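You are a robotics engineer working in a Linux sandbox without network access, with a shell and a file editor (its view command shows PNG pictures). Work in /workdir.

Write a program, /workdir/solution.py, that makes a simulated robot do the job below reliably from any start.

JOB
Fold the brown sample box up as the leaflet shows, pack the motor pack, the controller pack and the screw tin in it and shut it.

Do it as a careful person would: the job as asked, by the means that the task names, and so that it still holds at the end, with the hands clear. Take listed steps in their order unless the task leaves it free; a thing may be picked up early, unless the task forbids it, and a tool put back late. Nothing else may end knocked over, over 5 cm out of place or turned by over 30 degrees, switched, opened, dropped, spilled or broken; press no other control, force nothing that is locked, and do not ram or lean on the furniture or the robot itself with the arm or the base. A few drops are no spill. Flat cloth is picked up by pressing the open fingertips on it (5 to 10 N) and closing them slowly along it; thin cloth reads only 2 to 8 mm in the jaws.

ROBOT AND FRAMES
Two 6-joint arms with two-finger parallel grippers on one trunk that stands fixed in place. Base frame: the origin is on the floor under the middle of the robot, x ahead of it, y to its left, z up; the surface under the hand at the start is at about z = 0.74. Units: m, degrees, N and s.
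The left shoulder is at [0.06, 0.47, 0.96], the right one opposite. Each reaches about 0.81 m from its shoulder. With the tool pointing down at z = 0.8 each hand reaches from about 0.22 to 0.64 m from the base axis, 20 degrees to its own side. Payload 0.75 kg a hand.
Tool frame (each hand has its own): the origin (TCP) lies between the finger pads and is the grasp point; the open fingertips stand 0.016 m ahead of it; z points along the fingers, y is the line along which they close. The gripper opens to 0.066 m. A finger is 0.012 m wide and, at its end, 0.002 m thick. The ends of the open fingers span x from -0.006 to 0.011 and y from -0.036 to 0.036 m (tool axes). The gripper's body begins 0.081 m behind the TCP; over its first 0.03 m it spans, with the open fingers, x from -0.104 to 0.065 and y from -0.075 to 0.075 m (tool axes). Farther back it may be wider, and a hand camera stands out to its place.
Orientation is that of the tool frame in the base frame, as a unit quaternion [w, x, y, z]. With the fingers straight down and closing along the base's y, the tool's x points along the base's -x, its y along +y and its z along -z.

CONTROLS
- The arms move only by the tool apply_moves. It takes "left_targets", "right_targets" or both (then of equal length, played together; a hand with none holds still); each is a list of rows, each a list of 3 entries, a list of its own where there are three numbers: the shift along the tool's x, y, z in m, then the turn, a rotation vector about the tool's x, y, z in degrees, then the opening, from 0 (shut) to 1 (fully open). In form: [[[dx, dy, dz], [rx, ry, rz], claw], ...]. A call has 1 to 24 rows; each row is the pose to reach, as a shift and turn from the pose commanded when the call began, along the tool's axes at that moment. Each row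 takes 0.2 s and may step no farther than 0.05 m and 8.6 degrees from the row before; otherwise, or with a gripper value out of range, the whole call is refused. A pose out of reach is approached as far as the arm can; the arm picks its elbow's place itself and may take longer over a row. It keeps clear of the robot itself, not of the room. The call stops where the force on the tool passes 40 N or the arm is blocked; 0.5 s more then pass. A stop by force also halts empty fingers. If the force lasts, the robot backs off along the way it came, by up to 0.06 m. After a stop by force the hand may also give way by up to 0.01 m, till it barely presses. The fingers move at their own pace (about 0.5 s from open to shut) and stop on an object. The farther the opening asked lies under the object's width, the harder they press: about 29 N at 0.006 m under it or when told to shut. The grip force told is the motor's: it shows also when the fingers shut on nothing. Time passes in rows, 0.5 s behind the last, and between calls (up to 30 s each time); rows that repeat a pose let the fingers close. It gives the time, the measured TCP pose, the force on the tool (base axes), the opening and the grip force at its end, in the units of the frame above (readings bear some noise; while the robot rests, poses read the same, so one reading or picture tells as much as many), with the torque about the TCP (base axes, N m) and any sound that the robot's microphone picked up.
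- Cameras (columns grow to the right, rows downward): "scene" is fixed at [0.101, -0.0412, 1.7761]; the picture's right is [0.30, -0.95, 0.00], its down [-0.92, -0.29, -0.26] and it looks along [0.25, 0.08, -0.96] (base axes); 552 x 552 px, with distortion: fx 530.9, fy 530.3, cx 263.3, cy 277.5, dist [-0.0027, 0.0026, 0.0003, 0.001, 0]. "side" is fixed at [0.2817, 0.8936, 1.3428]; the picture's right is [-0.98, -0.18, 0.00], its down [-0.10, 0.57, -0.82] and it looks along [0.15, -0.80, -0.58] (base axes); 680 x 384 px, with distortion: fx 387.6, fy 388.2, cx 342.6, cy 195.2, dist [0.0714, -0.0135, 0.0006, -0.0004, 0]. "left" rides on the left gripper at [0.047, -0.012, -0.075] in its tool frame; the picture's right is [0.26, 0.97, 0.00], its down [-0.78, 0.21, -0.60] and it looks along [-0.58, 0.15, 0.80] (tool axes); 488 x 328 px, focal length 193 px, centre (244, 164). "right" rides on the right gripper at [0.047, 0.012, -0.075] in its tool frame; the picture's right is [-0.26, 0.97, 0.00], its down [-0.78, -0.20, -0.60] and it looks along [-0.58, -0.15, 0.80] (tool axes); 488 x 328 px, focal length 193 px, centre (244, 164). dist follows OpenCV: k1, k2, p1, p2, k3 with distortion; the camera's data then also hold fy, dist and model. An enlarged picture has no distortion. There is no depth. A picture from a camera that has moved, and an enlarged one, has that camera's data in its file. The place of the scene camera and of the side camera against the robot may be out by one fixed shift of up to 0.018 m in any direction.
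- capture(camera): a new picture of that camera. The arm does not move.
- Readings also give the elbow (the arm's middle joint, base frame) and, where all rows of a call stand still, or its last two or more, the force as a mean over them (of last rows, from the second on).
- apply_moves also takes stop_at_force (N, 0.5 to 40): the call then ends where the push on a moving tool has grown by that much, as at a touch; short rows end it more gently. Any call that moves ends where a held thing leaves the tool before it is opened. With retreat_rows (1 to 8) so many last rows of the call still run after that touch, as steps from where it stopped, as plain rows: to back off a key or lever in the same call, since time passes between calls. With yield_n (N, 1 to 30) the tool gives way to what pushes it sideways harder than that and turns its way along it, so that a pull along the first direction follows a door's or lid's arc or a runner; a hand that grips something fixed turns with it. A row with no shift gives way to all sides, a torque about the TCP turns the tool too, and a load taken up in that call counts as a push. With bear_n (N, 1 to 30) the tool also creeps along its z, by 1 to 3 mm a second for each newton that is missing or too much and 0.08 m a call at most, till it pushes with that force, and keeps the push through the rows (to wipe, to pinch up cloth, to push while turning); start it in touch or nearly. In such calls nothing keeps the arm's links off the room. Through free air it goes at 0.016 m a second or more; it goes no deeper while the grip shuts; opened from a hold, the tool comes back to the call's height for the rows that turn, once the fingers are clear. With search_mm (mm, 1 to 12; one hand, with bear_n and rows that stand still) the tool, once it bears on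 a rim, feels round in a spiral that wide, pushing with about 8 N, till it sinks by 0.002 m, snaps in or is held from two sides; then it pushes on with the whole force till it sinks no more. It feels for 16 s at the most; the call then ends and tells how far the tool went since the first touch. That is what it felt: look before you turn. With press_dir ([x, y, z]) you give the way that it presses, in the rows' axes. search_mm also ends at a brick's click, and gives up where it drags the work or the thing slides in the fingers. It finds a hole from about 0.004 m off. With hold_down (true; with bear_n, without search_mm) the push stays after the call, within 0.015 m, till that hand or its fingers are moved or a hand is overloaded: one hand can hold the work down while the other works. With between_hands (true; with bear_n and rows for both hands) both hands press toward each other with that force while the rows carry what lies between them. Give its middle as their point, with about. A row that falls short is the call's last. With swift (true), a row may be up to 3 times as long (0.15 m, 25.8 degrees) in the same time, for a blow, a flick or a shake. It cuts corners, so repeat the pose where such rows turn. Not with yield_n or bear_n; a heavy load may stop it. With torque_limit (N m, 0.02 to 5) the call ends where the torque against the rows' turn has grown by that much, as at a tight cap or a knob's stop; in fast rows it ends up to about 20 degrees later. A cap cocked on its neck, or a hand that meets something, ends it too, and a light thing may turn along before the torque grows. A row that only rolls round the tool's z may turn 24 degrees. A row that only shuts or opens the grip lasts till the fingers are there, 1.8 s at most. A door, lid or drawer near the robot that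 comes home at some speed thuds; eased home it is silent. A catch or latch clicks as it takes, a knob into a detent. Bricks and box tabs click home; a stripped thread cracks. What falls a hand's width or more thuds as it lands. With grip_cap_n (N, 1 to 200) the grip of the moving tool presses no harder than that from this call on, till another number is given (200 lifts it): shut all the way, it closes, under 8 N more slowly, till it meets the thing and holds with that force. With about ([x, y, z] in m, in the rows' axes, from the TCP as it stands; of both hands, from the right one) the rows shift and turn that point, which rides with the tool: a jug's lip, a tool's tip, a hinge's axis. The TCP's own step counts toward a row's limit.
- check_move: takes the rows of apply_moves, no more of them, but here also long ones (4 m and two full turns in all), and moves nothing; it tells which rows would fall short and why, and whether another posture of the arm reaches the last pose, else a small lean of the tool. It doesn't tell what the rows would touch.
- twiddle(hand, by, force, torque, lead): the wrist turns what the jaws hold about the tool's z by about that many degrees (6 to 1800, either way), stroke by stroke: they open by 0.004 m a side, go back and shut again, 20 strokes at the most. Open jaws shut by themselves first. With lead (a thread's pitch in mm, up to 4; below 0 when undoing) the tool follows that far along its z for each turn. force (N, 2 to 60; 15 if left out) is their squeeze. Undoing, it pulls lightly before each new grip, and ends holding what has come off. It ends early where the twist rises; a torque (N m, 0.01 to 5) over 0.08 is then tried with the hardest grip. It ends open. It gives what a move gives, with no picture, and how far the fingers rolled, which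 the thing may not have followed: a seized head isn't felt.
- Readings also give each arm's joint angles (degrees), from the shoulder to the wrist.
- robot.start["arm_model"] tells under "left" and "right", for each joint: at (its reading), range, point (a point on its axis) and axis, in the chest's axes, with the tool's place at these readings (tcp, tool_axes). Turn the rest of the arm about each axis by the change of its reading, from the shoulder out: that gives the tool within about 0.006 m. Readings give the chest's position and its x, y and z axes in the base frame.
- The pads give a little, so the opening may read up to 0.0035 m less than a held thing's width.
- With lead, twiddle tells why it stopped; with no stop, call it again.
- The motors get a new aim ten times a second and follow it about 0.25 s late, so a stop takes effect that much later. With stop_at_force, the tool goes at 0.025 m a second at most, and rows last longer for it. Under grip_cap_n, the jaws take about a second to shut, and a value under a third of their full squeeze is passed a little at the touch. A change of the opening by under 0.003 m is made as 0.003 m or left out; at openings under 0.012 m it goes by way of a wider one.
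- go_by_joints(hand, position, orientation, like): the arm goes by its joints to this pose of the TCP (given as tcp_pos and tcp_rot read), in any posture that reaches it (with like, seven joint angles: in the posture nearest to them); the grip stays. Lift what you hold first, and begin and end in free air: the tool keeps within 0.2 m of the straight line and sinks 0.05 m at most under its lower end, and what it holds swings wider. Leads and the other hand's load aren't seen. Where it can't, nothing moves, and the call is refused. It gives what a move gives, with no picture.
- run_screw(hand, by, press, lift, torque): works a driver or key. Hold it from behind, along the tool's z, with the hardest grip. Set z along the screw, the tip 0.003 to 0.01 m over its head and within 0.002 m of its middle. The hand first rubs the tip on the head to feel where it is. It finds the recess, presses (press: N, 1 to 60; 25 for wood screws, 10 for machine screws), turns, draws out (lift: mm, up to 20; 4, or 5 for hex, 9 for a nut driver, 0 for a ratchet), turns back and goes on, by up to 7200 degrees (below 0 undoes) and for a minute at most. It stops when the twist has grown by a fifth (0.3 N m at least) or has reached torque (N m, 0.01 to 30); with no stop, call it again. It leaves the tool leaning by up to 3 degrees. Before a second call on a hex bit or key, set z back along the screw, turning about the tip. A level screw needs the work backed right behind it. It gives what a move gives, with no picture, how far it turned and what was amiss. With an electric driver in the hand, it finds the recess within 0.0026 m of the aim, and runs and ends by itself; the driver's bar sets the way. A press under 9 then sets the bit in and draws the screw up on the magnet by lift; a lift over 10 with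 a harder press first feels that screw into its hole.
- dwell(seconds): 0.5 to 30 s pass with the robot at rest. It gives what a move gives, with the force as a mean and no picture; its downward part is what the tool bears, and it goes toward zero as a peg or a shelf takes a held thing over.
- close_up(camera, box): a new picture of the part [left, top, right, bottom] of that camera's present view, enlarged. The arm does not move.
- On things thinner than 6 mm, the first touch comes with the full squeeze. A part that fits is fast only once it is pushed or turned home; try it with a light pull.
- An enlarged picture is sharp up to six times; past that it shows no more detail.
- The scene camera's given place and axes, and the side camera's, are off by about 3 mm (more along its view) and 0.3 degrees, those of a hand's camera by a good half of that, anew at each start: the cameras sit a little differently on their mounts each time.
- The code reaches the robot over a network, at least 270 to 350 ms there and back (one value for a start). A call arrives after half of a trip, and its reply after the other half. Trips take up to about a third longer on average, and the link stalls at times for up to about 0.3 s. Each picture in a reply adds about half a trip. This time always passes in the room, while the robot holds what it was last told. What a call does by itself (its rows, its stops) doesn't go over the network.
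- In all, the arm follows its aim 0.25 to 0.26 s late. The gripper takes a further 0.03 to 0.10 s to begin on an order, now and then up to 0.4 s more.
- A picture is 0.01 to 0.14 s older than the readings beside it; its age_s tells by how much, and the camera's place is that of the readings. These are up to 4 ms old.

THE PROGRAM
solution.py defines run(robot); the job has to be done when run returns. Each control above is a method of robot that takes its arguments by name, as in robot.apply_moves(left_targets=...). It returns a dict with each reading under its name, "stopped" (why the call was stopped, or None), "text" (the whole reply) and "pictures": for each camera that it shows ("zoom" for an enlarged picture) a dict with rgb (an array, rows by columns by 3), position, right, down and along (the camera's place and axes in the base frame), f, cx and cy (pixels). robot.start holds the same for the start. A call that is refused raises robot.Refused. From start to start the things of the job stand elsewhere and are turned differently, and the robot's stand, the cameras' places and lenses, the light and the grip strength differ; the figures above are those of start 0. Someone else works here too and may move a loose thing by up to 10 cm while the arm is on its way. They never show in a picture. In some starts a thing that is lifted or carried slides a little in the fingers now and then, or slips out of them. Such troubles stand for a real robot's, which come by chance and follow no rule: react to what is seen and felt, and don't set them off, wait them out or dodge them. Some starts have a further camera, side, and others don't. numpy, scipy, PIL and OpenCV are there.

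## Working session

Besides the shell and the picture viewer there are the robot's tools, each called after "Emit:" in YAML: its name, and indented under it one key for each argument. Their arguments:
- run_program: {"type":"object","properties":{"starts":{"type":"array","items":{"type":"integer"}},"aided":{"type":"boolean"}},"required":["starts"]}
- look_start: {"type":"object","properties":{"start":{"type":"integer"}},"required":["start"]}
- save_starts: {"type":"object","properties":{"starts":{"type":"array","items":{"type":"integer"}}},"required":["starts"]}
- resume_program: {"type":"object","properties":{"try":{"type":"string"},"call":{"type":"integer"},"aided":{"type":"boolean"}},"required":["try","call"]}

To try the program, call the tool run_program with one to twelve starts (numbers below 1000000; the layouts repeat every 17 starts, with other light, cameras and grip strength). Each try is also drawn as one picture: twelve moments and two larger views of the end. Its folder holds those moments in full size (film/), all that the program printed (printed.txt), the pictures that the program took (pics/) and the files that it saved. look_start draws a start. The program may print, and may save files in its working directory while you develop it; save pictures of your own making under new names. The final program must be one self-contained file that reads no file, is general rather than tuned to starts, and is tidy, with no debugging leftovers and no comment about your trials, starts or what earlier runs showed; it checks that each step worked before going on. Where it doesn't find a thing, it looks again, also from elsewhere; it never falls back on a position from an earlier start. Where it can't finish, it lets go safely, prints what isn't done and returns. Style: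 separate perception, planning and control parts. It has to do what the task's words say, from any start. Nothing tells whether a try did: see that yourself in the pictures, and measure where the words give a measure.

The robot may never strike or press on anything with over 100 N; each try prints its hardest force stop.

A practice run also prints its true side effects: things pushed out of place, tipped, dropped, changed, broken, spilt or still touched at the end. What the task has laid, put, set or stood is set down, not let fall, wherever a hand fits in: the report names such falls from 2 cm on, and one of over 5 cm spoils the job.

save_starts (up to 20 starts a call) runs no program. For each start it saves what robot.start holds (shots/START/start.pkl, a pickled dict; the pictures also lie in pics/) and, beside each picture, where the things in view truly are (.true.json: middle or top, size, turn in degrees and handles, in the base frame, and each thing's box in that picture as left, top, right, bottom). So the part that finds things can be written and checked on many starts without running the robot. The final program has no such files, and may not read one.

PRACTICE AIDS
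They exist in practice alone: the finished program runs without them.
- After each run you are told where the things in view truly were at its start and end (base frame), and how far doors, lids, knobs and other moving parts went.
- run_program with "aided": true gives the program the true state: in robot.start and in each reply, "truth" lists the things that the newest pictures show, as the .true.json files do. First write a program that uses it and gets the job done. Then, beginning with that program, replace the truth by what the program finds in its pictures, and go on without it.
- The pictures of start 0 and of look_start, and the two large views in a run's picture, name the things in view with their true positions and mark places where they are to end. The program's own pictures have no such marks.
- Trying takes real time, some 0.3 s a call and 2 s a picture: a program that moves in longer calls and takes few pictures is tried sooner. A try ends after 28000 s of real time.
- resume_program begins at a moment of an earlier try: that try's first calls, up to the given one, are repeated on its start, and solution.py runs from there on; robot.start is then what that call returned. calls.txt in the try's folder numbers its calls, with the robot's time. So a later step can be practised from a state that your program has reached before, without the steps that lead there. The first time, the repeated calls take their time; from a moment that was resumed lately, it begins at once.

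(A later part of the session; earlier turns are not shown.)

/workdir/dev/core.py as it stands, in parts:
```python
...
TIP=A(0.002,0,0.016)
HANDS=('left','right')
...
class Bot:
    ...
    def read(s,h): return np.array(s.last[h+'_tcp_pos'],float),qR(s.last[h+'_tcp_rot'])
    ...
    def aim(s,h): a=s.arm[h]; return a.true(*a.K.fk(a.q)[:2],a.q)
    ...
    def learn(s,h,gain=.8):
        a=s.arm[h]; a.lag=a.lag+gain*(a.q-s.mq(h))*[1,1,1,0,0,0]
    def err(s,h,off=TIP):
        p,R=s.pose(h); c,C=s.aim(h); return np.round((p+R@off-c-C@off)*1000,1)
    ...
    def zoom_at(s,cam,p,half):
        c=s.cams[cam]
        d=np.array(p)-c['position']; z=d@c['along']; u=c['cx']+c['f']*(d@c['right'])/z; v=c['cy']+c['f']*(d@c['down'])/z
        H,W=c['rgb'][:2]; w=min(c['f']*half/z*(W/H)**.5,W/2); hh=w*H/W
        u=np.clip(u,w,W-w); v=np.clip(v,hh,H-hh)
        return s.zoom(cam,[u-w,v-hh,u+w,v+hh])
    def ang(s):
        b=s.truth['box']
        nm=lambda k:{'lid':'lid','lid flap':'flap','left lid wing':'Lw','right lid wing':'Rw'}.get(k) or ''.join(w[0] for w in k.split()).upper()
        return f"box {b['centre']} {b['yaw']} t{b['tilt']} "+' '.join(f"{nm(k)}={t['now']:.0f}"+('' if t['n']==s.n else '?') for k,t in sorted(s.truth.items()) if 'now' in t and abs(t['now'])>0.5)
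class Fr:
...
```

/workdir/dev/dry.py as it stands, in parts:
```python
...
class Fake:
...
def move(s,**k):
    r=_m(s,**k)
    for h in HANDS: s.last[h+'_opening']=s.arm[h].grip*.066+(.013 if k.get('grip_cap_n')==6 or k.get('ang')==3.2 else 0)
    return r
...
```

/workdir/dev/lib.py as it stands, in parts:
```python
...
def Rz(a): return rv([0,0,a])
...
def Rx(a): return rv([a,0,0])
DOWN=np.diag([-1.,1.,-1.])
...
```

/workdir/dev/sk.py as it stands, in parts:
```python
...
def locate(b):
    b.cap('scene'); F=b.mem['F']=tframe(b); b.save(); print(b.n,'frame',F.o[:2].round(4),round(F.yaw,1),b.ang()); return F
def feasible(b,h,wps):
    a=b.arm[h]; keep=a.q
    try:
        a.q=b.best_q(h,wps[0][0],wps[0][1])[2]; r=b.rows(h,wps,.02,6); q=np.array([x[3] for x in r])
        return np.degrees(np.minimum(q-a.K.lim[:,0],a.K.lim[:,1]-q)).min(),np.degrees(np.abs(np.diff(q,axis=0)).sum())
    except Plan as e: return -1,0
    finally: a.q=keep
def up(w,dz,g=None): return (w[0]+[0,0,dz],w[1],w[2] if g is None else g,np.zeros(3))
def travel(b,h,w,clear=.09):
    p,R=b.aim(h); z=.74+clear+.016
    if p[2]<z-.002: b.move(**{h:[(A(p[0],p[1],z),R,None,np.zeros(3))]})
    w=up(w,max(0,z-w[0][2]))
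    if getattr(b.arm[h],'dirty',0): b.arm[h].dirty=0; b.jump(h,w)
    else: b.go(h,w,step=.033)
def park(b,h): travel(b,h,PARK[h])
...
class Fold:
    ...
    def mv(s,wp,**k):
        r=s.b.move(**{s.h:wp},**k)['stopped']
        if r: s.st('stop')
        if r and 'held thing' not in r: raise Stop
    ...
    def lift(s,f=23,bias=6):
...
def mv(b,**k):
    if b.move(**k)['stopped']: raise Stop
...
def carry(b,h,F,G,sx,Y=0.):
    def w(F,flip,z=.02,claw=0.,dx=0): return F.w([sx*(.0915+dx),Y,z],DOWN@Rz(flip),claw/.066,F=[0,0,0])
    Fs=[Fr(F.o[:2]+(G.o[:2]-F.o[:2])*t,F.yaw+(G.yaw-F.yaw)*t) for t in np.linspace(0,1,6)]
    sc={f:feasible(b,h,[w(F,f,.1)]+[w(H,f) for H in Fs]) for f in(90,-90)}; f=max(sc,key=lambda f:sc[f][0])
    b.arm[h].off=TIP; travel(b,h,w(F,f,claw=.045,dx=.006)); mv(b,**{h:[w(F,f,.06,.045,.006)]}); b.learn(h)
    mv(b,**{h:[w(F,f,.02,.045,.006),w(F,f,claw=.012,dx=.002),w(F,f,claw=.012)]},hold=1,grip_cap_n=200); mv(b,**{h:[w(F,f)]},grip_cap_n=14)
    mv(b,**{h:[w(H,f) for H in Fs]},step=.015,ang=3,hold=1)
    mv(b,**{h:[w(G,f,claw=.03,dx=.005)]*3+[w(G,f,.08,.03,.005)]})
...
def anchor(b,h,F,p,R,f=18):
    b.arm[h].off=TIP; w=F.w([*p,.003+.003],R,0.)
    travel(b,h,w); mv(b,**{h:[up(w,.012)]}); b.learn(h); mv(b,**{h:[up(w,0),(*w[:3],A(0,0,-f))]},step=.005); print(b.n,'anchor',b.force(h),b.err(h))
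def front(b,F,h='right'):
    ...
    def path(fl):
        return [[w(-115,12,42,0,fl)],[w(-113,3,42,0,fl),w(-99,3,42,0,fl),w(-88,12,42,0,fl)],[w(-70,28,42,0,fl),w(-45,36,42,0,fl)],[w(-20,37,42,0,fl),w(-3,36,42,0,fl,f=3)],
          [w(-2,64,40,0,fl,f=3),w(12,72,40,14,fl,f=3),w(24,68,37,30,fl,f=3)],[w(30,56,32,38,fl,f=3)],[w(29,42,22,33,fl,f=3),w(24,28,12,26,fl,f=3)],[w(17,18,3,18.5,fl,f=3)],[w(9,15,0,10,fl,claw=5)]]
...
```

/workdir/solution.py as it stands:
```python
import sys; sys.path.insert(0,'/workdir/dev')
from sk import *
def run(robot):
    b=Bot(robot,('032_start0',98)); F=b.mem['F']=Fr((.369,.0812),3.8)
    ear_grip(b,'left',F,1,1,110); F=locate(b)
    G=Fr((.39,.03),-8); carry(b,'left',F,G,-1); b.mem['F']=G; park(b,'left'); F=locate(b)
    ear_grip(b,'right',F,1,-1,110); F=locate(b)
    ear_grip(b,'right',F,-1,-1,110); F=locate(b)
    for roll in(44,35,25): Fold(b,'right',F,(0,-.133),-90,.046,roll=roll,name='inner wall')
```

```bash
cd /workdir; ls v pics start0/pics; cat dev/dry.py dev/outline.py dev/vis.py dev/kin.py dev/mont.py
```

```text
pics:

start0/pics:
000_left.json
000_left.png
000_right.json
000_right.png
000_scene.json
000_scene.png
000_side.json
000_side.png

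v:
leaf.png
m.png
scenes0.png
scenes12.png
scenes6.png
# dry run: checks reach of a scripted experiment without the simulator
import sys,os,pickle,runpy,io,contextlib; sys.path.insert(0,'/workdir/dev')
import core; from core import *
class Fake:
    def __init__(s,i): 
        s.start=pickle.load(open(f'/workdir/shots/{i}/start.pkl','rb'))
        import json; s.start['truth']=json.load(open(f'/workdir/shots/{i}/pics/000_scene.true.json'))['things']
def call(s,name,**k):
    s.n+=1
    for t in s.truth.values(): t['n']=s.n
    return {'stopped':None,'text':'','pictures':{c:None for c in('left','right','scene','side','zoom')}}
Bot.call=call; Bot.save=lambda s:None
Bot.read=lambda s,h:s.arm[h].K.fk(s.arm[h].q)[:2]; Bot.joints=lambda s,h:s.arm[h].q
core.calibrate=lambda b,F,v:F
import sk
_d=sk.drag
def drag(b,F,G,**k):
    _d(b,F,G,**k); b.mem['F']=G
sk.tframe=lambda b:b.mem["F"]; sk.drag=drag; sk.locate=lambda b:b.mem['F']
_m=Bot.move
def move(s,**k):
    r=_m(s,**k)
    for h in HANDS: s.last[h+'_opening']=s.arm[h].grip*.066+(.013 if k.get('grip_cap_n')==6 or k.get('ang')==3.2 else 0)
    return r
Bot.move=move
os.makedirs('/tmp/dry',exist_ok=True); os.chdir('/tmp/dry')
out=io.StringIO()
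try:
    with contextlib.redirect_stdout(sys.stdout if '-v' in sys.argv else out): runpy.run_path('/workdir/solution.py')['run'](Fake(int(sys.argv[1]) if len(sys.argv)>1 else 0))
    print('dry ok')
except Exception as e:
    import traceback; tb=traceback.extract_tb(e.__traceback__); print([(t.filename.split('/')[-1],t.lineno) for t in tb[3:]],repr(e)); print(out.getvalue()[-300:])
import numpy as np, cv2
from scipy.spatial.transform import Rotation as Rot
from scipy.optimize import least_squares
from vis import proj
H=[(0,-.179),(.033,-.179),(.035,-.1823),(.066,-.1823),(.068,-.179),(.0863,-.179),(.089,-.1263),(.093,-.1263),(.0943,-.1263),(.0943,-.133),(.129,-.133),(.139,-.1132),(.139,-.0735),(.1408,-.0735),(.1408,.0735),(.139,.0735),(.139,.1095),(.129,.129),(.0945,.129),(.0945,.133),(.103,.139),(.111,.148),(.120,.161),(.128,.1765),(.128,.246),(.0875,.262),(.0875,.2684),(.082,.2684),(.071,.309),(0,.309)]
OUT=np.array(H[1:-1]+[(-x,y) for x,y in H[-2:0:-1]])
def samples(poly,step=.004,minlen=.009):
    P=[];N=[]
    for a,b in zip(poly,np.roll(poly,-1,0)):
        L=np.linalg.norm(b-a)
        if L<minlen: continue
        n=max(1,int((L-.004)/step)); t=(b-a)/L
        for s in np.linspace(.003,L-.003,n): P.append(a+t*s); N.append((t[1],-t[0]))
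    return np.array(P),np.array(N)
SP,SN=samples(OUT)
def card(rgb):
    f=cv2.GaussianBlur(rgb.astype(np.float32),(0,0),.7); s=f.sum(2)+20
    return (f[...,0]-f[...,2])/s, s/3
def moved(c,x):
    d=dict(c); R=Rot.from_rotvec(x[3:]).as_matrix()
    d['position']=c['position']+x[:3]
    for k in('right','down','along'): d[k]=R@c[k]
    return d
def samp(im,uv): 
    uv=(uv-.5).astype(np.float32); return cv2.remap(im,uv[...,0],uv[...,1],cv2.INTER_LINEAR,borderValue=0)
def edges(c,P,N,reach,K,V):
    ok=((P-c['position'])@c['along'])>.04
    uv=proj(c,P); T=np.cross(N,[0,0,1]); t=proj(c,P+T*.001)-uv; t/=np.linalg.norm(t,axis=1)[:,None]
    n=np.stack([-t[:,1],t[:,0]],1); n*=np.sign(((proj(c,P+N*.001)-uv)*n).sum(1))[:,None]
    h,w=K.shape; ok&=(uv[:,0]>4)&(uv[:,0]<w-4)&(uv[:,1]>4)&(uv[:,1]<h-4)
    s=np.arange(-reach-3,reach+3.01,.5); G=uv[:,None]+s[None,:,None]*n[:,None]
    k=samp(K,G); v=samp(V,G)
    d=k[:,:-4]-k[:,4:]; d=d[:,4:-4]; s=s[6:-6]
    vv=np.minimum(v[:,:-12],v[:,12:]); d=np.where((vv>55)&(k[:,:-12]>.09)&(k[:,12:]<.09),d,0)
    i=np.clip(d.argmax(1),1,d.shape[1]-2); r=np.arange(len(i)); a,b,e=d[r,i-1],d[r,i],d[r,i+1]
    off=s[i]+.5*np.clip(.5*(a-e)/np.minimum(a-2*b+e,-1e-6),-1,1)
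    ok&=b>.04
    return ok,uv+n*off[:,None],n
def fit_cam(c,o,Rb):
    K,V=card(c['rgb']); x=np.zeros(6)
    N=np.c_[SN,np.zeros(len(SN))]@Rb.T; P=o+np.c_[SP,np.zeros(len(SP))]@Rb.T
    P[:,2]=np.where(((c['position']-P)*N).sum(1)>0,.7405,.743)
    for reach in(22,14,8,4,3,2):
        ok,m,n=edges(moved(c,x),P,N,reach,K,V)
        if ok.sum()<12: return None
        f=lambda x:np.r_[((proj(moved(c,x),P[ok])-m[ok])*n[ok]).sum(1),x[:3]/.02*reach/4,x[3:]/.1*reach/4]
        r=least_squares(f,x,loss='cauchy',f_scale=reach/5,x_scale=[.01]*3+[.05]*3); x=r.x
    res=r.fun[:-6]; C=np.linalg.inv(r.jac.T@r.jac)*.3**2
    return x,C,ok.sum(),np.median(np.abs(res)),P,m[ok],(P[ok],m[ok],n[ok])
import numpy as np, cv2, json
from PIL import Image
def load(f):
    c=json.load(open(f[:-4]+'.json')); c={k:(np.array(v) if isinstance(v,list) else v) for k,v in c.items()}
    c['rgb']=np.array(Image.open(f).convert('RGB')); return c
def proj(c,P):
    d=np.asarray(P,float)-c['position']; z=d@c['along']; x=(d@c['right'])/z; y=(d@c['down'])/z
    if 'dist' in c:
        k1,k2,p1,p2,k3=c['dist']; r=x*x+y*y; g=1+r*(k1+r*(k2+r*k3))
        x,y=x*g+2*p1*x*y+p2*(r+2*x*x),y*g+p1*(r+2*y*y)+2*p2*x*y
    return np.stack([c['cx']+c['f']*x,c['cy']+c.get('fy',c['f'])*y],-1)
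def rect(c,o,ex,ey,xr,yr,res):
    xs=np.arange(xr[0],xr[1],res); ys=np.arange(yr[1],yr[0],-res)
    P=o+xs[None,:,None]*ex+ys[:,None,None]*ey
    uv=proj(c,P).astype(np.float32)-0.5
    return cv2.remap(c['rgb'],uv[...,0],uv[...,1],cv2.INTER_CUBIC)
import numpy as np
from scipy.spatial.transform import Rotation as Rot
IDX=[0,1,3,4,5,6]
def rot(ax,a):
    K=np.array([[0,-ax[2],ax[1]],[ax[2],0,-ax[0]],[-ax[1],ax[0],0]]); return np.eye(3)+np.sin(a)*K+(1-np.cos(a))*K@K
class Kin:
    def __init__(s,m,chest=(0,0,.96)):
        s.q0=np.radians(np.array(m['at'])[IDX]); s.pt=np.array(m['point'])[IDX]+chest; s.ax=np.array(m['axis'])[IDX]; s.ax/=np.linalg.norm(s.ax,axis=1)[:,None]
        s.lim=np.radians(np.array(m['range'])[IDX]); s.p0=np.array(m['tcp'])+chest
        s.R0=Rot.from_matrix(np.array(m['tool_axes']).T).as_matrix()
    def fk(s,q):
        R=np.eye(3); t=np.zeros(3); P=[];X=[]
        for i in range(6):
            P.append(R@s.pt[i]+t); X.append(R@s.ax[i])
            r=rot(s.ax[i],q[i]-s.q0[i]); t=t+R@(s.pt[i]-r@s.pt[i]); R=R@r
        return R@s.p0+t,R@s.R0,np.array(P),np.array(X)
    def jac(s,q):
        p,R,P,X=s.fk(q); return p,R,np.vstack([np.cross(X,p-P).T,X.T])
    def ik(s,p,R,q,it=20):
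        q=q.copy()
        for _ in range(it):
            a,B,J=s.jac(q); e=np.r_[p-a,Rot.from_matrix(R@B.T).as_rotvec()*.2]; J[3:]*=.2
            if np.abs(e).max()<2e-5: break
            q=np.clip(q+np.clip(np.linalg.solve(J.T@J+1e-5*np.eye(6),J.T@e),-.3,.3),s.lim[:,0],s.lim[:,1])
        return q,np.linalg.norm(e)
import sys,glob
from PIL import Image, ImageDraw
def mont(fs,out,cols=4,w=480):
    ims=[Image.open(f).convert('RGB') for f in fs]
    ims=[im.resize((w,int(im.height*w/im.width)),Image.LANCZOS) for im in ims]
    rows=[ims[i:i+cols] for i in range(0,len(ims),cols)]
    H=sum(max(i.height for i in r) for r in rows)
    W=Image.new('RGB',(w*min(cols,len(ims)),H)); y=0;k=0
    for r in rows:
        for j,im in enumerate(r):
            W.paste(im,(j*w,y)); ImageDraw.Draw(W).text((j*w+3,y+3),fs[k].split('/')[-1][:-4],fill=(255,0,0)); k+=1
        y+=max(i.height for i in r)
    W.save(out)
if __name__=='__main__':
    run=sys.argv[1]
    d=sorted(glob.glob('/workdir/runs/*'))[-1] if run=='-' else glob.glob(f'/workdir/runs/{run}*')[0]
    sel=sys.argv[2] if len(sys.argv)>2 else ':'
    fs=[f for f in sorted(glob.glob(d+'/pics/*.png')) if not f.split('/')[-1].startswith('000')]
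    if ':' in sel: fs=eval('fs[%s]'%sel)
    else: fs=[fs[int(i)] for i in sel.split(',')]
    print(d,len(fs))
    mont(fs,'/workdir/v/m.png',int(sys.argv[3]) if len(sys.argv)>3 else 4,int(sys.argv[4]) if len(sys.argv)>4 else 400)
```

View /workdir/runs/033_start0/film.png

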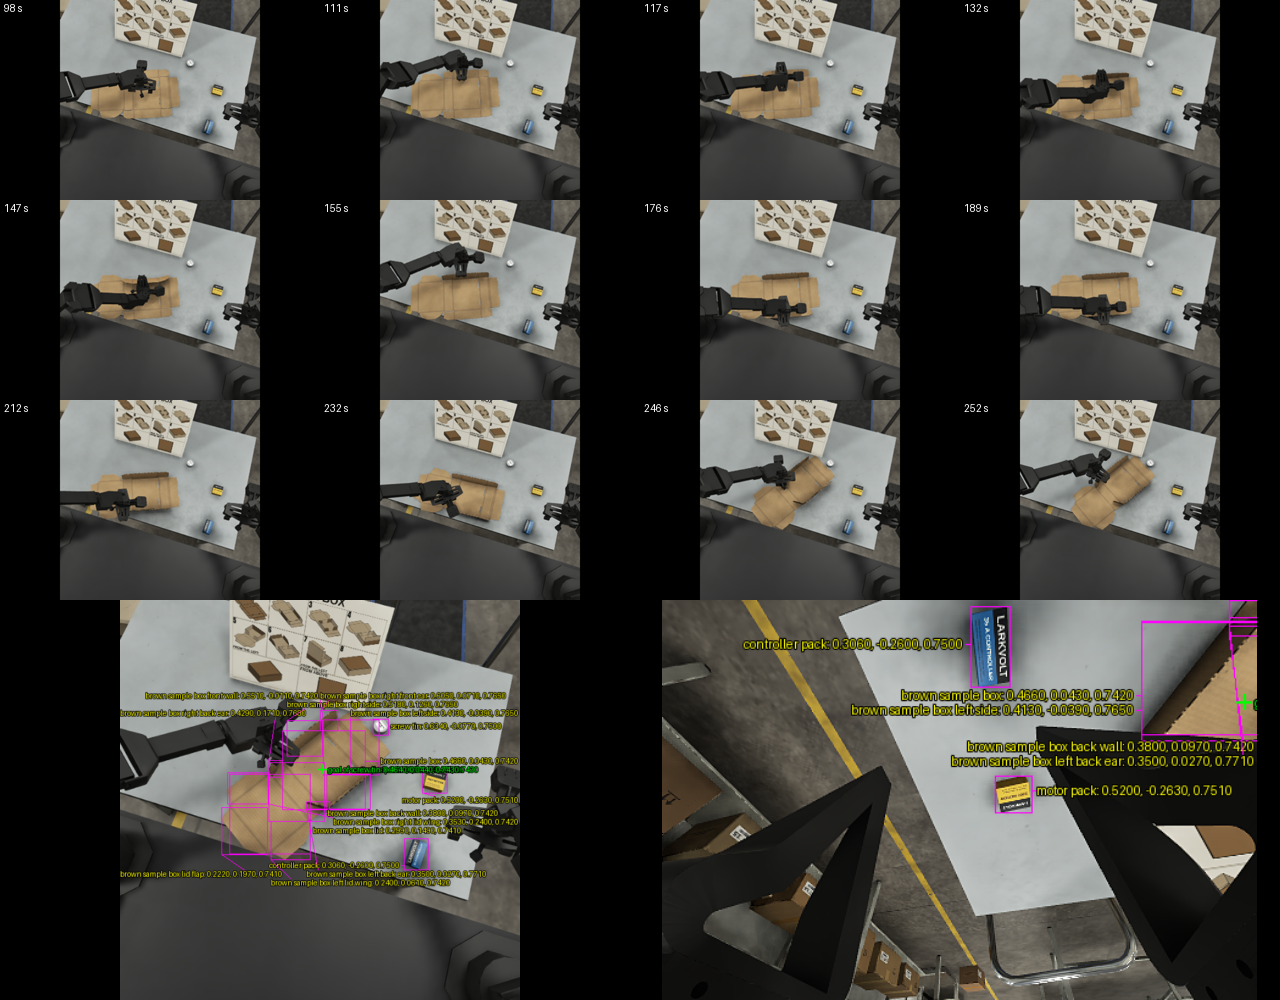

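View /workdir/v/leaf.png

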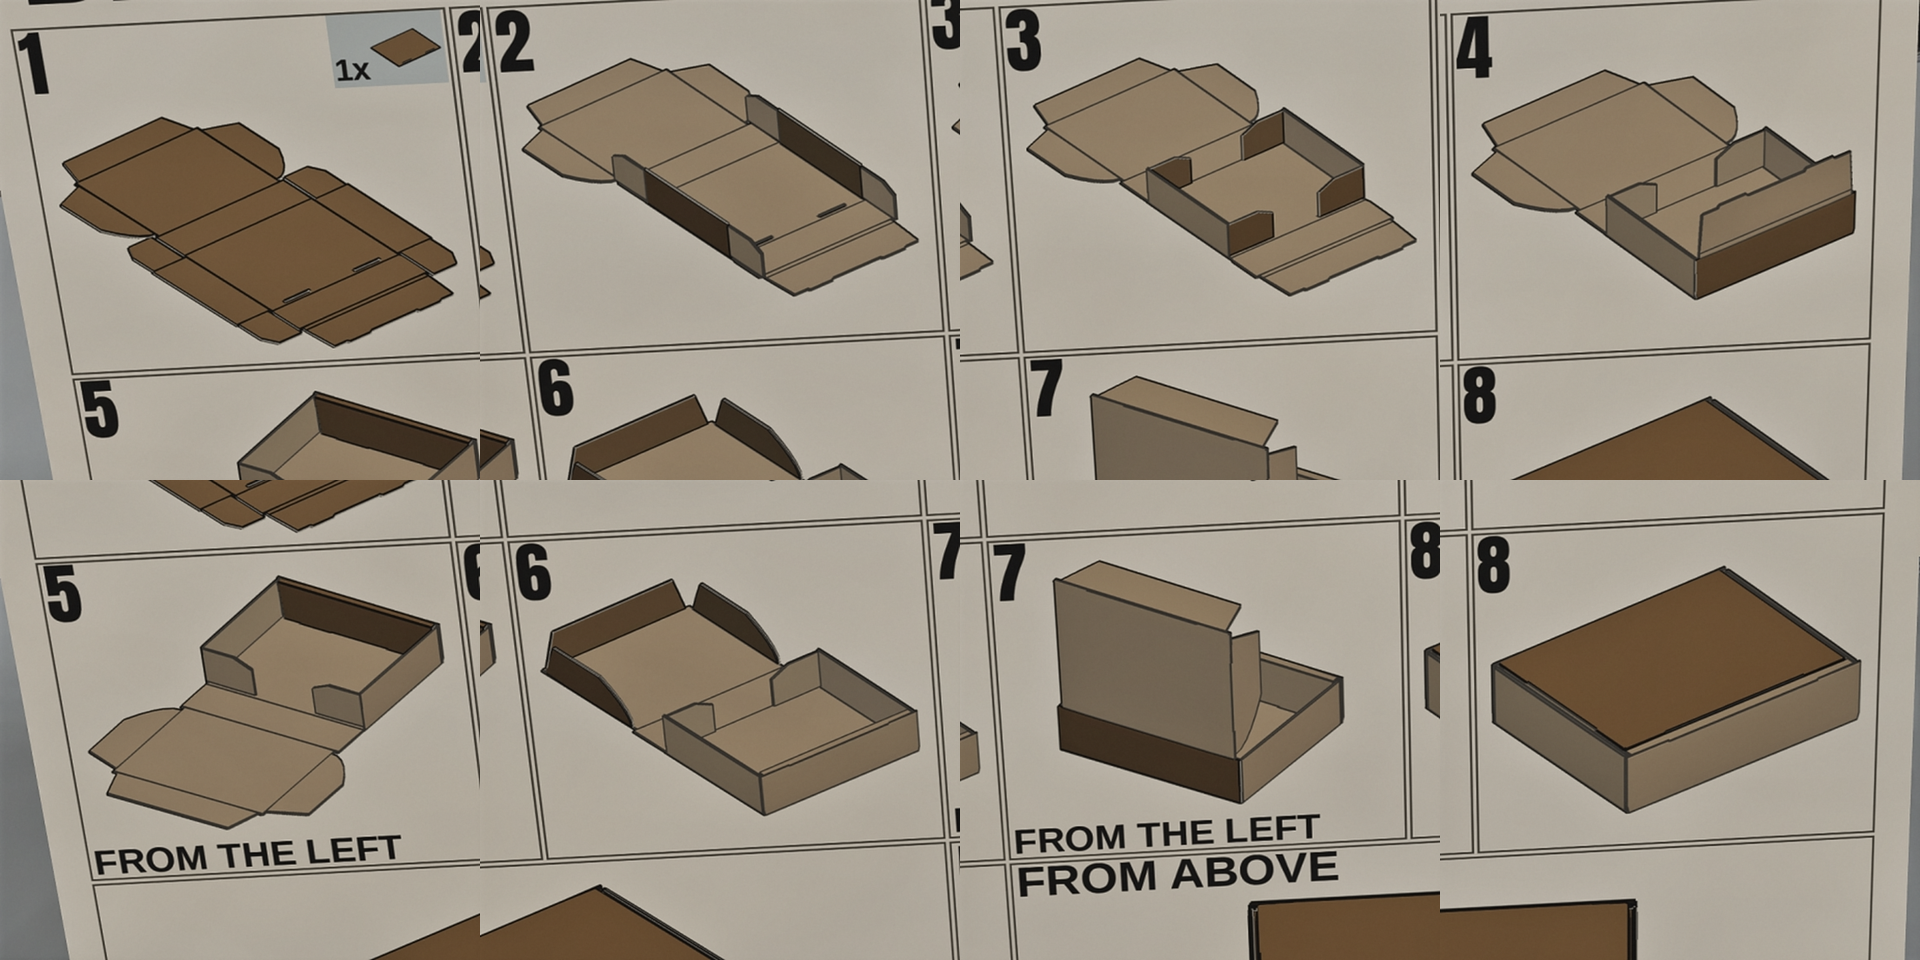

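```bash
cd /workdir; cat >> dev/sk.py <<'EOF'
SH={'left':A(.06,.47,.96),'right':A(.06,-.47,.96)}
def other(h): return 'left' if h=='right' else 'right'
def lean(h,p,t):
    d=np.array(p)-SH[h]; az=np.degrees(np.arctan2(d[1],d[0])); return Rz(az)@Ry(-t)@Rz(-az),az
def hold(b,h,F,p,f=16,tilt=20):
    L,az=lean(h,F.P([*p,0]),tilt); anchor(b,h,F,p,F.R.T@L@Rz(az)@DOWN,f)
def unhold(b,h):
    p,R=b.aim(h); b.move(**{h:[(p,R,None,np.zeros(3)),(p+[0,0,.01],R)]},step=.005); b.move(**{h:[(p+[0,0,.1],R)]})
def ear_path(h,F,sx,sy,goal,flip,tilt,r=.036,op=.009):
    Hh=A(sx*.0915,sy*.0735,0); L=F.R.T@lean(h,F.P(Hh),tilt)[0]@F.R
    def w(t,z=.014,claw=op,dx=0):
        Q=Rz(sx*sy*t); return F.w(Hh+Q@A(sx*(dx+.0015-op/2),sy*r,z),L@Q@DOWN@Rz(flip),claw/.066,F=[0,0,0])
    return [w(0,.06,.045,.011)],[w(0,claw=.045,dx=.011),w(0,claw=.022,dx=.007),w(0)]+[w(t) for t in np.linspace(0,goal,25)],[w(t) for t in np.linspace(goal,85,11)]+[w(80,claw=.02)]*2+[w(80,.07,claw=.02)]
def ear(b,h,F,sx,sy,goal=150):
    for tilt in(0,8,15):
        sc={f:feasible(b,h,sum(ear_path(h,F,sx,sy,goal,f,tilt),[]))[0] for f in(90,-90)}; f=max(sc,key=sc.get)
        if sc[f]>3: break
    print('ear',tilt,sc); P=ear_path(h,F,sx,sy,goal,f,tilt)
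    b.arm[h].off=TIP; travel(b,h,P[0][0],.07); mv(b,**{h:P[0]}); b.learn(h)
    mv(b,**{h:P[1]},ang=6.5,grip_cap_n=200); print(b.n,'turned',b.err(h),b.ang()); mv(b,**{h:P[2]},ang=6.6); print(b.n,'left',b.ang())
EOF
cat > /tmp/map.py <<'EOF'
import sys,io,contextlib; sys.path.insert(0,'/workdir/dev'); sys.argv=['x']
src=open('/workdir/dev/dry.py').read().split("out=io.StringIO()")[0]; exec(src)
from sk import *
b=Bot(Fake(0))
def fold_ok(h,F,hinge,az,L,roll):
    with contextlib.redirect_stdout(io.StringIO()): s=Fold(b,h,F,hinge,az,L,roll=roll)
    return feasible(b,h,[up(s.w(-3,.066),.09),s.w(-3,.066),s.w(roll,.05),s.w(roll,.01)])[0]>2
def ear_t(h,F,sx,sy):
    for tilt in(0,8,15):
        for f in(90,-90):
            P=sum(ear_path(h,F,sx,sy,150,f,tilt),[])
            if feasible(b,h,[up(P[0],.03)]+P[::4])[0]>2: return tilt
    return 'X'
for x,y,yaw in[(.39,.03,-8),(.39,0,0),(.39,-.04,0),(.39,-.02,-12),(.39,-.06,-10),(.39,.06,5),(.39,-.04,10)]:
    F=Fr((x,y),yaw)
    print(x,y,yaw,'ears',[ear_t('left' if sy>0 else 'right',F,sx,sy) for sx in(1,-1) for sy in(1,-1)],'inner',[[r for r in(44,35,25) if fold_ok('right',F,(X,-.133),-90,.046,r)][:1] for X in(0,-.05)],
      'sides',[[h[0] for h in HANDS if fold_ok(h,F,(sx*.0915,.04 if h=='left' else -.04),90-90*sx,.049,44)] for sx in(1,-1)],'wings',[fold_ok('left',F,(sx*.0885,.21),90-90*sx,.04,44) for sx in(1,-1)],'flap',fold_ok('left',F,(0,.2684),90,.04,44),flush=True)
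EOF
time python3 /tmp/map.py
```

```text
0.39 0.03 -8 ears [0, 8, 0, 0] inner [[25], [35]] sides [[], ['l']] wings [np.True_, np.True_] flap True
0.39 0 0 ears [0, 0, 0, 0] inner [[35], [44]] sides [[], []] wings [np.True_, np.True_] flap True
0.39 -0.04 0 ears [8, 0, 0, 0] inner [[44], [44]] sides [[], ['r']] wings [np.True_, np.True_] flap True
0.39 -0.02 -12 ears [8, 0, 0, 0] inner [[35], [44]] sides [['r'], ['r']] wings [np.True_, np.True_] flap True
0.39 -0.06 -10 ears [15, 0, 0, 0] inner [[44], [44]] sides [['r'], ['r']] wings [False, np.True_] flap True
0.39 0.06 5 ears [0, 15, 0, 0] inner [[], [25]] sides [['l'], ['l']] wings [np.True_, np.True_] flap True
0.39 -0.04 10 ears [8, 0, 0, 0] inner [[44], [44]] sides [[], ['r']] wings [np.True_, np.True_] flap True
real	0m29.398s
user	0m29.409s
sys	0m0.076s
```

```bash
cd /workdir; cat > solution.py <<'EOF'
import sys; sys.path.insert(0,'/workdir/dev')
from sk import *
def run(robot):
    b=Bot(robot,('032_start0',88)); F=b.mem['F']=Fr((.3874,.1116),20.9)
    G=Fr((.39,0.),-3); carry(b,'left',F,G,-1); b.mem['F']=G; park(b,'left'); F=locate(b)
    hold(b,'right',F,(0,-.11))
    ear(b,'left',F,1,1); ear(b,'left',F,-1,1); unhold(b,'right'); park(b,'right')
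    hold(b,'left',F,(0,.15)); F=locate(b)
    ear(b,'right',F,1,-1); ear(b,'right',F,-1,-1); unhold(b,'left'); park(b,'left'); F=locate(b)
    Fold(b,'right',F,(-.04,-.133),-90,.046,roll=40,name='inner wall').lift(); park(b,'right'); F=locate(b)
    b.zoom_at('side',F.P([0,0,.03]),.2)
EOF
python3 dev/dry.py 0
```

```text
dry ok
```

Emit:
resume_program:
  try: "032_start0"
  call: 88
  aided: true

```text
start 0: the program ran to its end; ended at 362 s after 60 calls; force stops 0; side effects: none; picture: runs/034_start0/film.png
truly, at the start (base frame, m): brown sample box middle [0.382, 0.159, 0.741], turned 25.0 degrees; motor pack middle [0.466, -0.169, 0.751], turned -46.0 degrees; brown sample box inside top [0.381, 0.16, 0.743], turned 25.0 degrees; controller pack middle [0.306, -0.26, 0.75], turned -6.0 degrees; screw tin middle [0.634, -0.077, 0.75], turned 50.0 degrees; brown sample box left front ear middle [0.32, 0.017, 0.741], turned to -0.0 degrees (shut 90.0, open 0.0); brown sample box left side middle [0.276, 0.11, 0.741], turned to 0.0 degrees (shut 90.0, open 0.0); brown sample box front wall middle [0.424, 0.067, 0.741], turned to -0.0 degrees (shut 90.0, open 0.0); brown sample box wall top middle [0.436, 0.041, 0.741], turned to -0.0 degrees (shut 90.0, open 0.0); brown sample box inner wall middle [0.448, 0.016, 0.741], turned to -0.0 degrees (shut 90.0, open 0.0); brown sample box left back ear middle [0.234, 0.201, 0.741], turned to 0.0 degrees (shut 90.0, open 0.0); brown sample box back wall middle [0.339, 0.25, 0.741], turned to -0.0 degrees (shut 90.0, open 0.0); brown sample box right front ear middle [0.53, 0.114, 0.741], turned to -0.0 degrees (shut 90.0, open 0.0); brown sample box right side middle [0.487, 0.207, 0.741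], turned to 0.0 degrees (shut 90.0, open 0.0); brown sample box right back ear middle [0.445, 0.299, 0.741], turned to 0.0 degrees (shut 90.0, open 0.0); brown sample box left lid wing middle [0.202, 0.296, 0.741], turned to 0.0 degrees (shut 90.0, open 0.0)
truly, at the end (base frame, m): brown sample box middle [0.388, 0.001, 0.742], turned -2.0 degrees; motor pack middle [0.52, -0.263, 0.751], turned -90.0 degrees; brown sample box inside top [0.388, 0.002, 0.743], turned -2.0 degrees; controller pack middle [0.306, -0.26, 0.75], turned -6.0 degrees; screw tin middle [0.634, -0.077, 0.75], turned 50.0 degrees; brown sample box inner wall middle [0.383, -0.155, 0.747], turned to 12.2 degrees (shut 90.0, open 0.0); brown sample box wall top middle [0.384, -0.128, 0.742], turned to 0.1 degrees (shut 90.0, open 0.0); brown sample box left front ear middle [0.314, -0.076, 0.774], turned to 77.2 degrees (shut 90.0, open 0.0); brown sample box front wall middle [0.385, -0.1, 0.742], turned to 0.0 degrees (shut 90.0, open 0.0); brown sample box right front ear middle [0.457, -0.083, 0.773], turned to 74.6 degrees (shut 90.0, open 0.0); brown sample box lid flap middle [0.398, 0.289, 0.742], turned to 0.0 degrees (shut 90.0, open 0.0); brown sample box left side middle [0.29, 0.004, 0.765], turned to 72.4 degrees (shut 90.0, open 0.0); brown sample box left lid wing middle [0.29, 0.205, 0.742], turned to 0.1 degrees (shut 90.0, open 0.0); brown sample box lid middle [0.395, 0.198, 0.741], turned to 0.1 degrees (shut 90.0, open 0.0); brown sample box right side middle [0.487, -0.003, 0.765], turned to 73.4 degrees (shut 90.0, open 0.0); brown sample box right lid wing middle [0.501, 0.197, 0.742], turned to 0.1 degrees (shut 90.0, open 0.0)
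truly, parts that move: brown sample box left front ear turns from 90 (shut) to 0 (open) degrees: -0 at the start, -12.2 to 147.8 on the way, 77.2 at the end; brown sample box left side turns from 90 (shut) to 0 (open) degrees: 0 at the start, 0 to 140.9 on the way, 72.4 at the end; brown sample box front wall turns from 90 (shut) to 0 (open) degrees: -0 at the start, -0 to 0.8 on the way, 0 at the end; brown sample box wall top turns from 90 (shut) to 0 (open) degrees: -0 at the start, -0 to 14.1 on the way, 0.1 at the end; brown sample box inner wall turns from 90 (shut) to 0 (open) degrees: -0 at the start, -0 to 33.1 on the way, 12.2 at the end; brown sample box left back ear turns from 90 (shut) to 0 (open) degrees: 0 at the start, -12.2 to 146.5 on the way, 76.7 at the end; brown sample box back wall turns from 90 (shut) to 0 (open) degrees: -0 at the start, -5.5 to 0.1 on the way, -0.2 at the end; brown sample box right front ear turns from 90 (shut) to 0 (open) degrees: -0 at the start, -14.5 to 143.4 on the way, 74.6 at the end
98 frame [0.3884 0.0014] -2.1 box [0.388, 0.001, 0.742] -2.0 t0 LBE=-2? LFE=-2 LS=75 RBE=-1? RFE=-1 RS=74
101 anchor [ 2.2  2.3 18.6] [-1.8 -1.7 -2. ]
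ear 0 {90: np.float64(4.348322456198996), -90: -1}
105 turned [-1.9 -0.1  0.2] box [0.388, 0.001, 0.741] -2.0 t0 LBE=-2? LFE=-2 LS=75 RBE=145 RFE=-1 RS=77
106 left box [0.388, 0.001, 0.742] -2.0 t0 LBE=-2? LFE=-2 LS=75 RBE=76 RFE=-1 RS=73
ear 0 {90: -1, -90: np.float64(26.553225872663774)}
110 turned [ 0.8  1.5 -1.8] box [0.388, 0.001, 0.742] -2.0 t0 LBE=146 LFE=-2 LS=76 RBE=76 RFE=-1 RS=73
111 left box [0.388, 0.001, 0.742] -2.0 t0 LBE=77 LFE=-2 LS=74 RBE=76 RFE=-1 RS=73
118 anchor [-1.1  1.4 23.7] [-0.5  2.5 -0.9]
119 frame [0.389 0.   ] -2.4 box [0.389, 0.0, 0.742] -2.0 t0 LBE=77 LFE=-2 LS=74 RBE=76 RFE=-1? RS=73
ear 0 {90: -1, -90: np.float64(6.96022329981555)}
123 turned [-1.9 -0.8 -0. ] box [0.389, 0.0, 0.742] -2.0 t0 LBE=77 LFE=-2? LS=74? RBE=76 RFE=143 RS=77
124 left box [0.389, 0.0, 0.742] -2.0 t0 LBE=77 LFE=-2? LS=74? RBE=76 RFE=75 RS=74
ear 0 {90: np.float64(22.153973625730707), -90: -1}
128 turned [ 3.1  1.4 -0.8] box [0.389, 0.0, 0.744] -2.0 t1 BW=-6 FW=1 LBE=77 LFE=148 LS=80 lid=4 RBE=76 RFE=75? RS=74?
129 left box [0.389, 0.0, 0.742] -2.0 t0 BW=-1 FW=1 LBE=77 LFE=77 LS=75 lid=1 RBE=76 RFE=75? RS=74?
133 frame [0.389  0.0002] -2.4 box [0.389, 0.0, 0.742] -2.0 t0 BW=-1 FW=1 LBE=77 LFE=77 LS=75 lid=1 RBE=76 RFE=75 RS=73
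fold flip 1 [7, 6]
139 pinch A [-13.   -0.6   1.8] Bz -0.2 op 0.0607 7.9 [-0.  0. 26.] H 0.7 yaw 0.2 TH -0.0
141 lift 53.0 0.0536 0.0152 A [-10.4  -0.6   2.7] Bz 35.8 op 0.0529 7.8 [15. -8. 31.] H -2.8 yaw 0.2 TH 33.1
142 released A [-15.2  -1.    1.9] Bz 2.4 op 0.0644 0.1 [-5.  2.  5.] H -8.6 yaw 0.3 TH 12.2
147 frame [0.3884 0.0009] -1.9 box [0.388, 0.001, 0.742] -2.0 t0 IW=12 LBE=77? LFE=77 LS=72 RBE=76? RFE=75 RS=73
```

```bash
cd /workdir; tail -3 runs/034_start0/calls.txt; cat > solution.py <<'EOF'
import sys; sys.path.insert(0,'/workdir/dev')
from sk import *
def run(robot):
    b=Bot(robot,('034_start0',148)); F=b.mem['F']
    anchor(b,'left',F,(0,.045),Rx(-32)@Rz(90)@DOWN)
    front(b,F); unhold(b,'left'); park(b,'left'); park(b,'right'); F=locate(b)
    b.zoom_at('side',F.P([0,0,.03]),.15);  b.zoom_at('scene',F.P([0,0,.03]),.15)
EOF
python3 dev/dry.py 0; python3 -c "
import sys; sys.path.insert(0,'dev')
from lib import *
print(Rx(-32)@Rz(90)@DOWN)"
```

```text
146 361.1 s apply_moves
147 361.5 s capture
148 362.0 s close_up
dry ok
[[-0.     -1.      0.    ]
 [-0.848   0.     -0.5299]
 [ 0.5299 -0.     -0.848 ]]
```

Emit:
resume_program:
  try: "034_start0"
  call: 148
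  aided: true

```text
start 0: the program ran to its end; ended at 412 s after 26 calls; force stops 1, the hardest at 50 N; side effects: none; picture: runs/035_start0/film.png
truly, at the start (base frame, m): brown sample box middle [0.382, 0.159, 0.741], turned 25.0 degrees; motor pack middle [0.466, -0.169, 0.751], turned -46.0 degrees; brown sample box inside top [0.381, 0.16, 0.743], turned 25.0 degrees; controller pack middle [0.306, -0.26, 0.75], turned -6.0 degrees; screw tin middle [0.634, -0.077, 0.75], turned 50.0 degrees; brown sample box left front ear middle [0.32, 0.017, 0.741], turned to -0.0 degrees (shut 90.0, open 0.0); brown sample box left side middle [0.276, 0.11, 0.741], turned to 0.0 degrees (shut 90.0, open 0.0); brown sample box front wall middle [0.424, 0.067, 0.741], turned to -0.0 degrees (shut 90.0, open 0.0); brown sample box wall top middle [0.436, 0.041, 0.741], turned to -0.0 degrees (shut 90.0, open 0.0); brown sample box inner wall middle [0.448, 0.016, 0.741], turned to -0.0 degrees (shut 90.0, open 0.0); brown sample box left back ear middle [0.234, 0.201, 0.741], turned to 0.0 degrees (shut 90.0, open 0.0); brown sample box back wall middle [0.339, 0.25, 0.741], turned to -0.0 degrees (shut 90.0, open 0.0); brown sample box right front ear middle [0.53, 0.114, 0.741], turned to -0.0 degrees (shut 90.0, open 0.0); brown sample box right side middle [0.487, 0.207, 0.741], turned to 0.0 degrees (shut 90.0, open 0.0); brown sample box right back ear middle [0.445, 0.299, 0.741], turned to 0.0 degrees (shut 90.0, open 0.0); brown sample box left lid wing middle [0.202, 0.296, 0.741], turned to 0.0 degrees (shut 90.0, open 0.0)
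truly, at the end (base frame, m): brown sample box middle [0.399, 0.069, 0.742], turned 0.0 degrees; motor pack middle [0.52, -0.263, 0.751], turned -90.0 degrees; brown sample box inside top [0.399, 0.07, 0.743], turned 0.0 degrees; controller pack middle [0.306, -0.26, 0.75], turned -6.0 degrees; screw tin middle [0.634, -0.077, 0.75], turned 50.0 degrees; brown sample box lid flap middle [0.401, 0.357, 0.742], turned to 0.0 degrees (shut 90.0, open 0.0); brown sample box inner wall middle [0.398, -0.037, 0.812], turned to 25.4 degrees (shut 90.0, open 0.0); brown sample box wall top middle [0.398, -0.037, 0.785], turned to 11.6 degrees (shut 90.0, open 0.0); brown sample box left lid wing middle [0.294, 0.27, 0.742], turned to 0.1 degrees (shut 90.0, open 0.0); brown sample box left front ear middle [0.326, -0.01, 0.774], turned to 77.3 degrees (shut 90.0, open 0.0); brown sample box lid middle [0.4, 0.266, 0.742], turned to 0.0 degrees (shut 90.0, open 0.0); brown sample box front wall middle [0.398, -0.022, 0.762], turned to 55.6 degrees (shut 90.0, open 0.0); brown sample box right front ear middle [0.47, -0.012, 0.773], turned to 76.4 degrees (shut 90.0, open 0.0); brown sample box right lid wing middle [0.506, 0.268, 0.742], turned to 0.1 degrees (shut 90.0, open 0.0); brown sample box left back ear middle [0.326, 0.149, 0.773], turned to 76.6 degrees (shut 90.0, open 0.0); brown sample box back wall middle [0.399, 0.17, 0.742], turned to -0.0 degrees (shut 90.0, open 0.0)
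truly, parts that move: brown sample box left front ear turns from 90 (shut) to 0 (open) degrees: -0 at the start, -2.2 to 147.8 on the way, 77.3 at the end; brown sample box left side turns from 90 (shut) to 0 (open) degrees: 0 at the start, 0 to 89.7 on the way, 72.4 at the end; brown sample box front wall turns from 90 (shut) to 0 (open) degrees: -0 at the start, -0 to 98.6 on the way, 55.6 at the end; brown sample box wall top turns from 90 (shut) to 0 (open) degrees: -0 at the start, -0 to 26.5 on the way, 11.6 at the end; brown sample box inner wall turns from 90 (shut) to 0 (open) degrees: -0 at the start, -0 to 50.4 on the way, 25.4 at the end; brown sample box left back ear turns from 90 (shut) to 0 (open) degrees: 0 at the start, -2.2 to 146.5 on the way, 76.6 at the end; brown sample box back wall turns from 90 (shut) to 0 (open) degrees: -0 at the start, -5.5 to -0 on the way, -0 at the end; brown sample box right front ear turns from 90 (shut) to 0 (open) degrees: -0 at the start, -1 to 143.4 on the way, 76.4 at the end
151 anchor [-0.3  1.5 23.8] [-1.5 -1.6 -0.9]
{0: (np.float64(23.922331147747993), np.float64(326.8566028289778)), 180: (-1, 0)}
153 0 [ 1.1 -2.2 -1.5] [-2. -1.  2.] 0.0 [] box [0.389, 0.001, 0.741] -2.0 t0 IW=12 LBE=77 LFE=77 LS=72 RBE=76 RFE=75 RS=73
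154 1 [ 0.  -9.3 -4.5] [-3. -7. -1.] 0.0 [] box [0.389, 0.001, 0.741] -2.0 t0 IW=16 LBE=77 LFE=77 LS=72 RBE=76 RFE=75 RS=73 WT=2
155 2 [  7.5 -12.   -3.1] [-3. -9.  2.] 0.0 [] box [0.392, 0.003, 0.741] 0.0 t0 FW=14 IW=49 LBE=77 LFE=77 LS=72 RBE=76 RFE=75 RS=73 WT=11
156 3 [ 6.9 -5.3 -0.2] [-2. -7.  1.] 0.0 [] box [0.395, 0.006, 0.741] 1.0 t0 FW=70 IW=24 LBE=77 LFE=82 LS=71 RBE=76 RFE=82 RS=70 WT=1
158 4 [1.2 2.8 4.1] [-4. -5.  4.] 0.0303 [] box [0.395, 0.006, 0.741] 1.0 t0 FW=94 IW=36 LBE=77 LFE=102 LS=71 RBE=76 RFE=101 RS=70 WT=7
159 5 [1.1 5.9 8.6] [-4. -5.  7.] 0.0385 [] box [0.395, 0.006, 0.741] 1.0 t0 FW=97 IW=49 LBE=77 LFE=114 LS=70 RBE=76 RFE=112 RS=71 WT=13
161 6 [ 1.8 14.  32.8] [-12. -17.  28.] 0.0274 [] box [0.395, 0.006, 0.741] 1.0 t0 FW=99 IW=48 LBE=77 LFE=119 LS=72 RBE=76 RFE=119 RS=72 WT=20
162 7 [ 1.8 22.3 41.7] [-13. -15.  33.] 0.0178 [] box [0.395, 0.006, 0.741] 1.0 t0 FW=98 IW=47 LBE=77 LFE=122 LS=72 RBE=76 RFE=121 RS=72 WT=23
164 8 [ 2.  31.3 44. ] [-5. -0. 28.] 0.0059 [] box [0.395, 0.006, 0.741] 1.0 t0 FW=98 IW=50 LBE=77 LFE=123 LS=74 RBE=76 RFE=125 RS=73 WT=24
STOP 165 stopped in row 2 (right hand): the force on the tool passed its limit at 50 N (the readings are from after the stop); the commanded pose is now the measured one
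box [0.395, 0.006, 0.741] 1.0 t0 FW=97 IW=49 LBE=77 LFE=124 LS=74 RBE=76 RFE=124 RS=73 WT=26
172 frame [0.3987 0.0687] -0.3 box [0.399, 0.069, 0.742] 0.0 t0 FW=56 IW=25 LBE=77 LFE=77 LS=72? RBE=75? RFE=76 RS=73? WT=12
```

```bash
cd /workdir; python3 dev/mont.py - : 3 600; ls runs/035_start0/film
```

```text
/workdir/runs/035_start0 7
00_206s.png
01_218s.png
02_230s.png
03_261s.png
04_278s.png
05_293s.png
06_311s.png
07_330s.png
08_350s.png
09_390s.png
10_410s.png
11_412s.png
```

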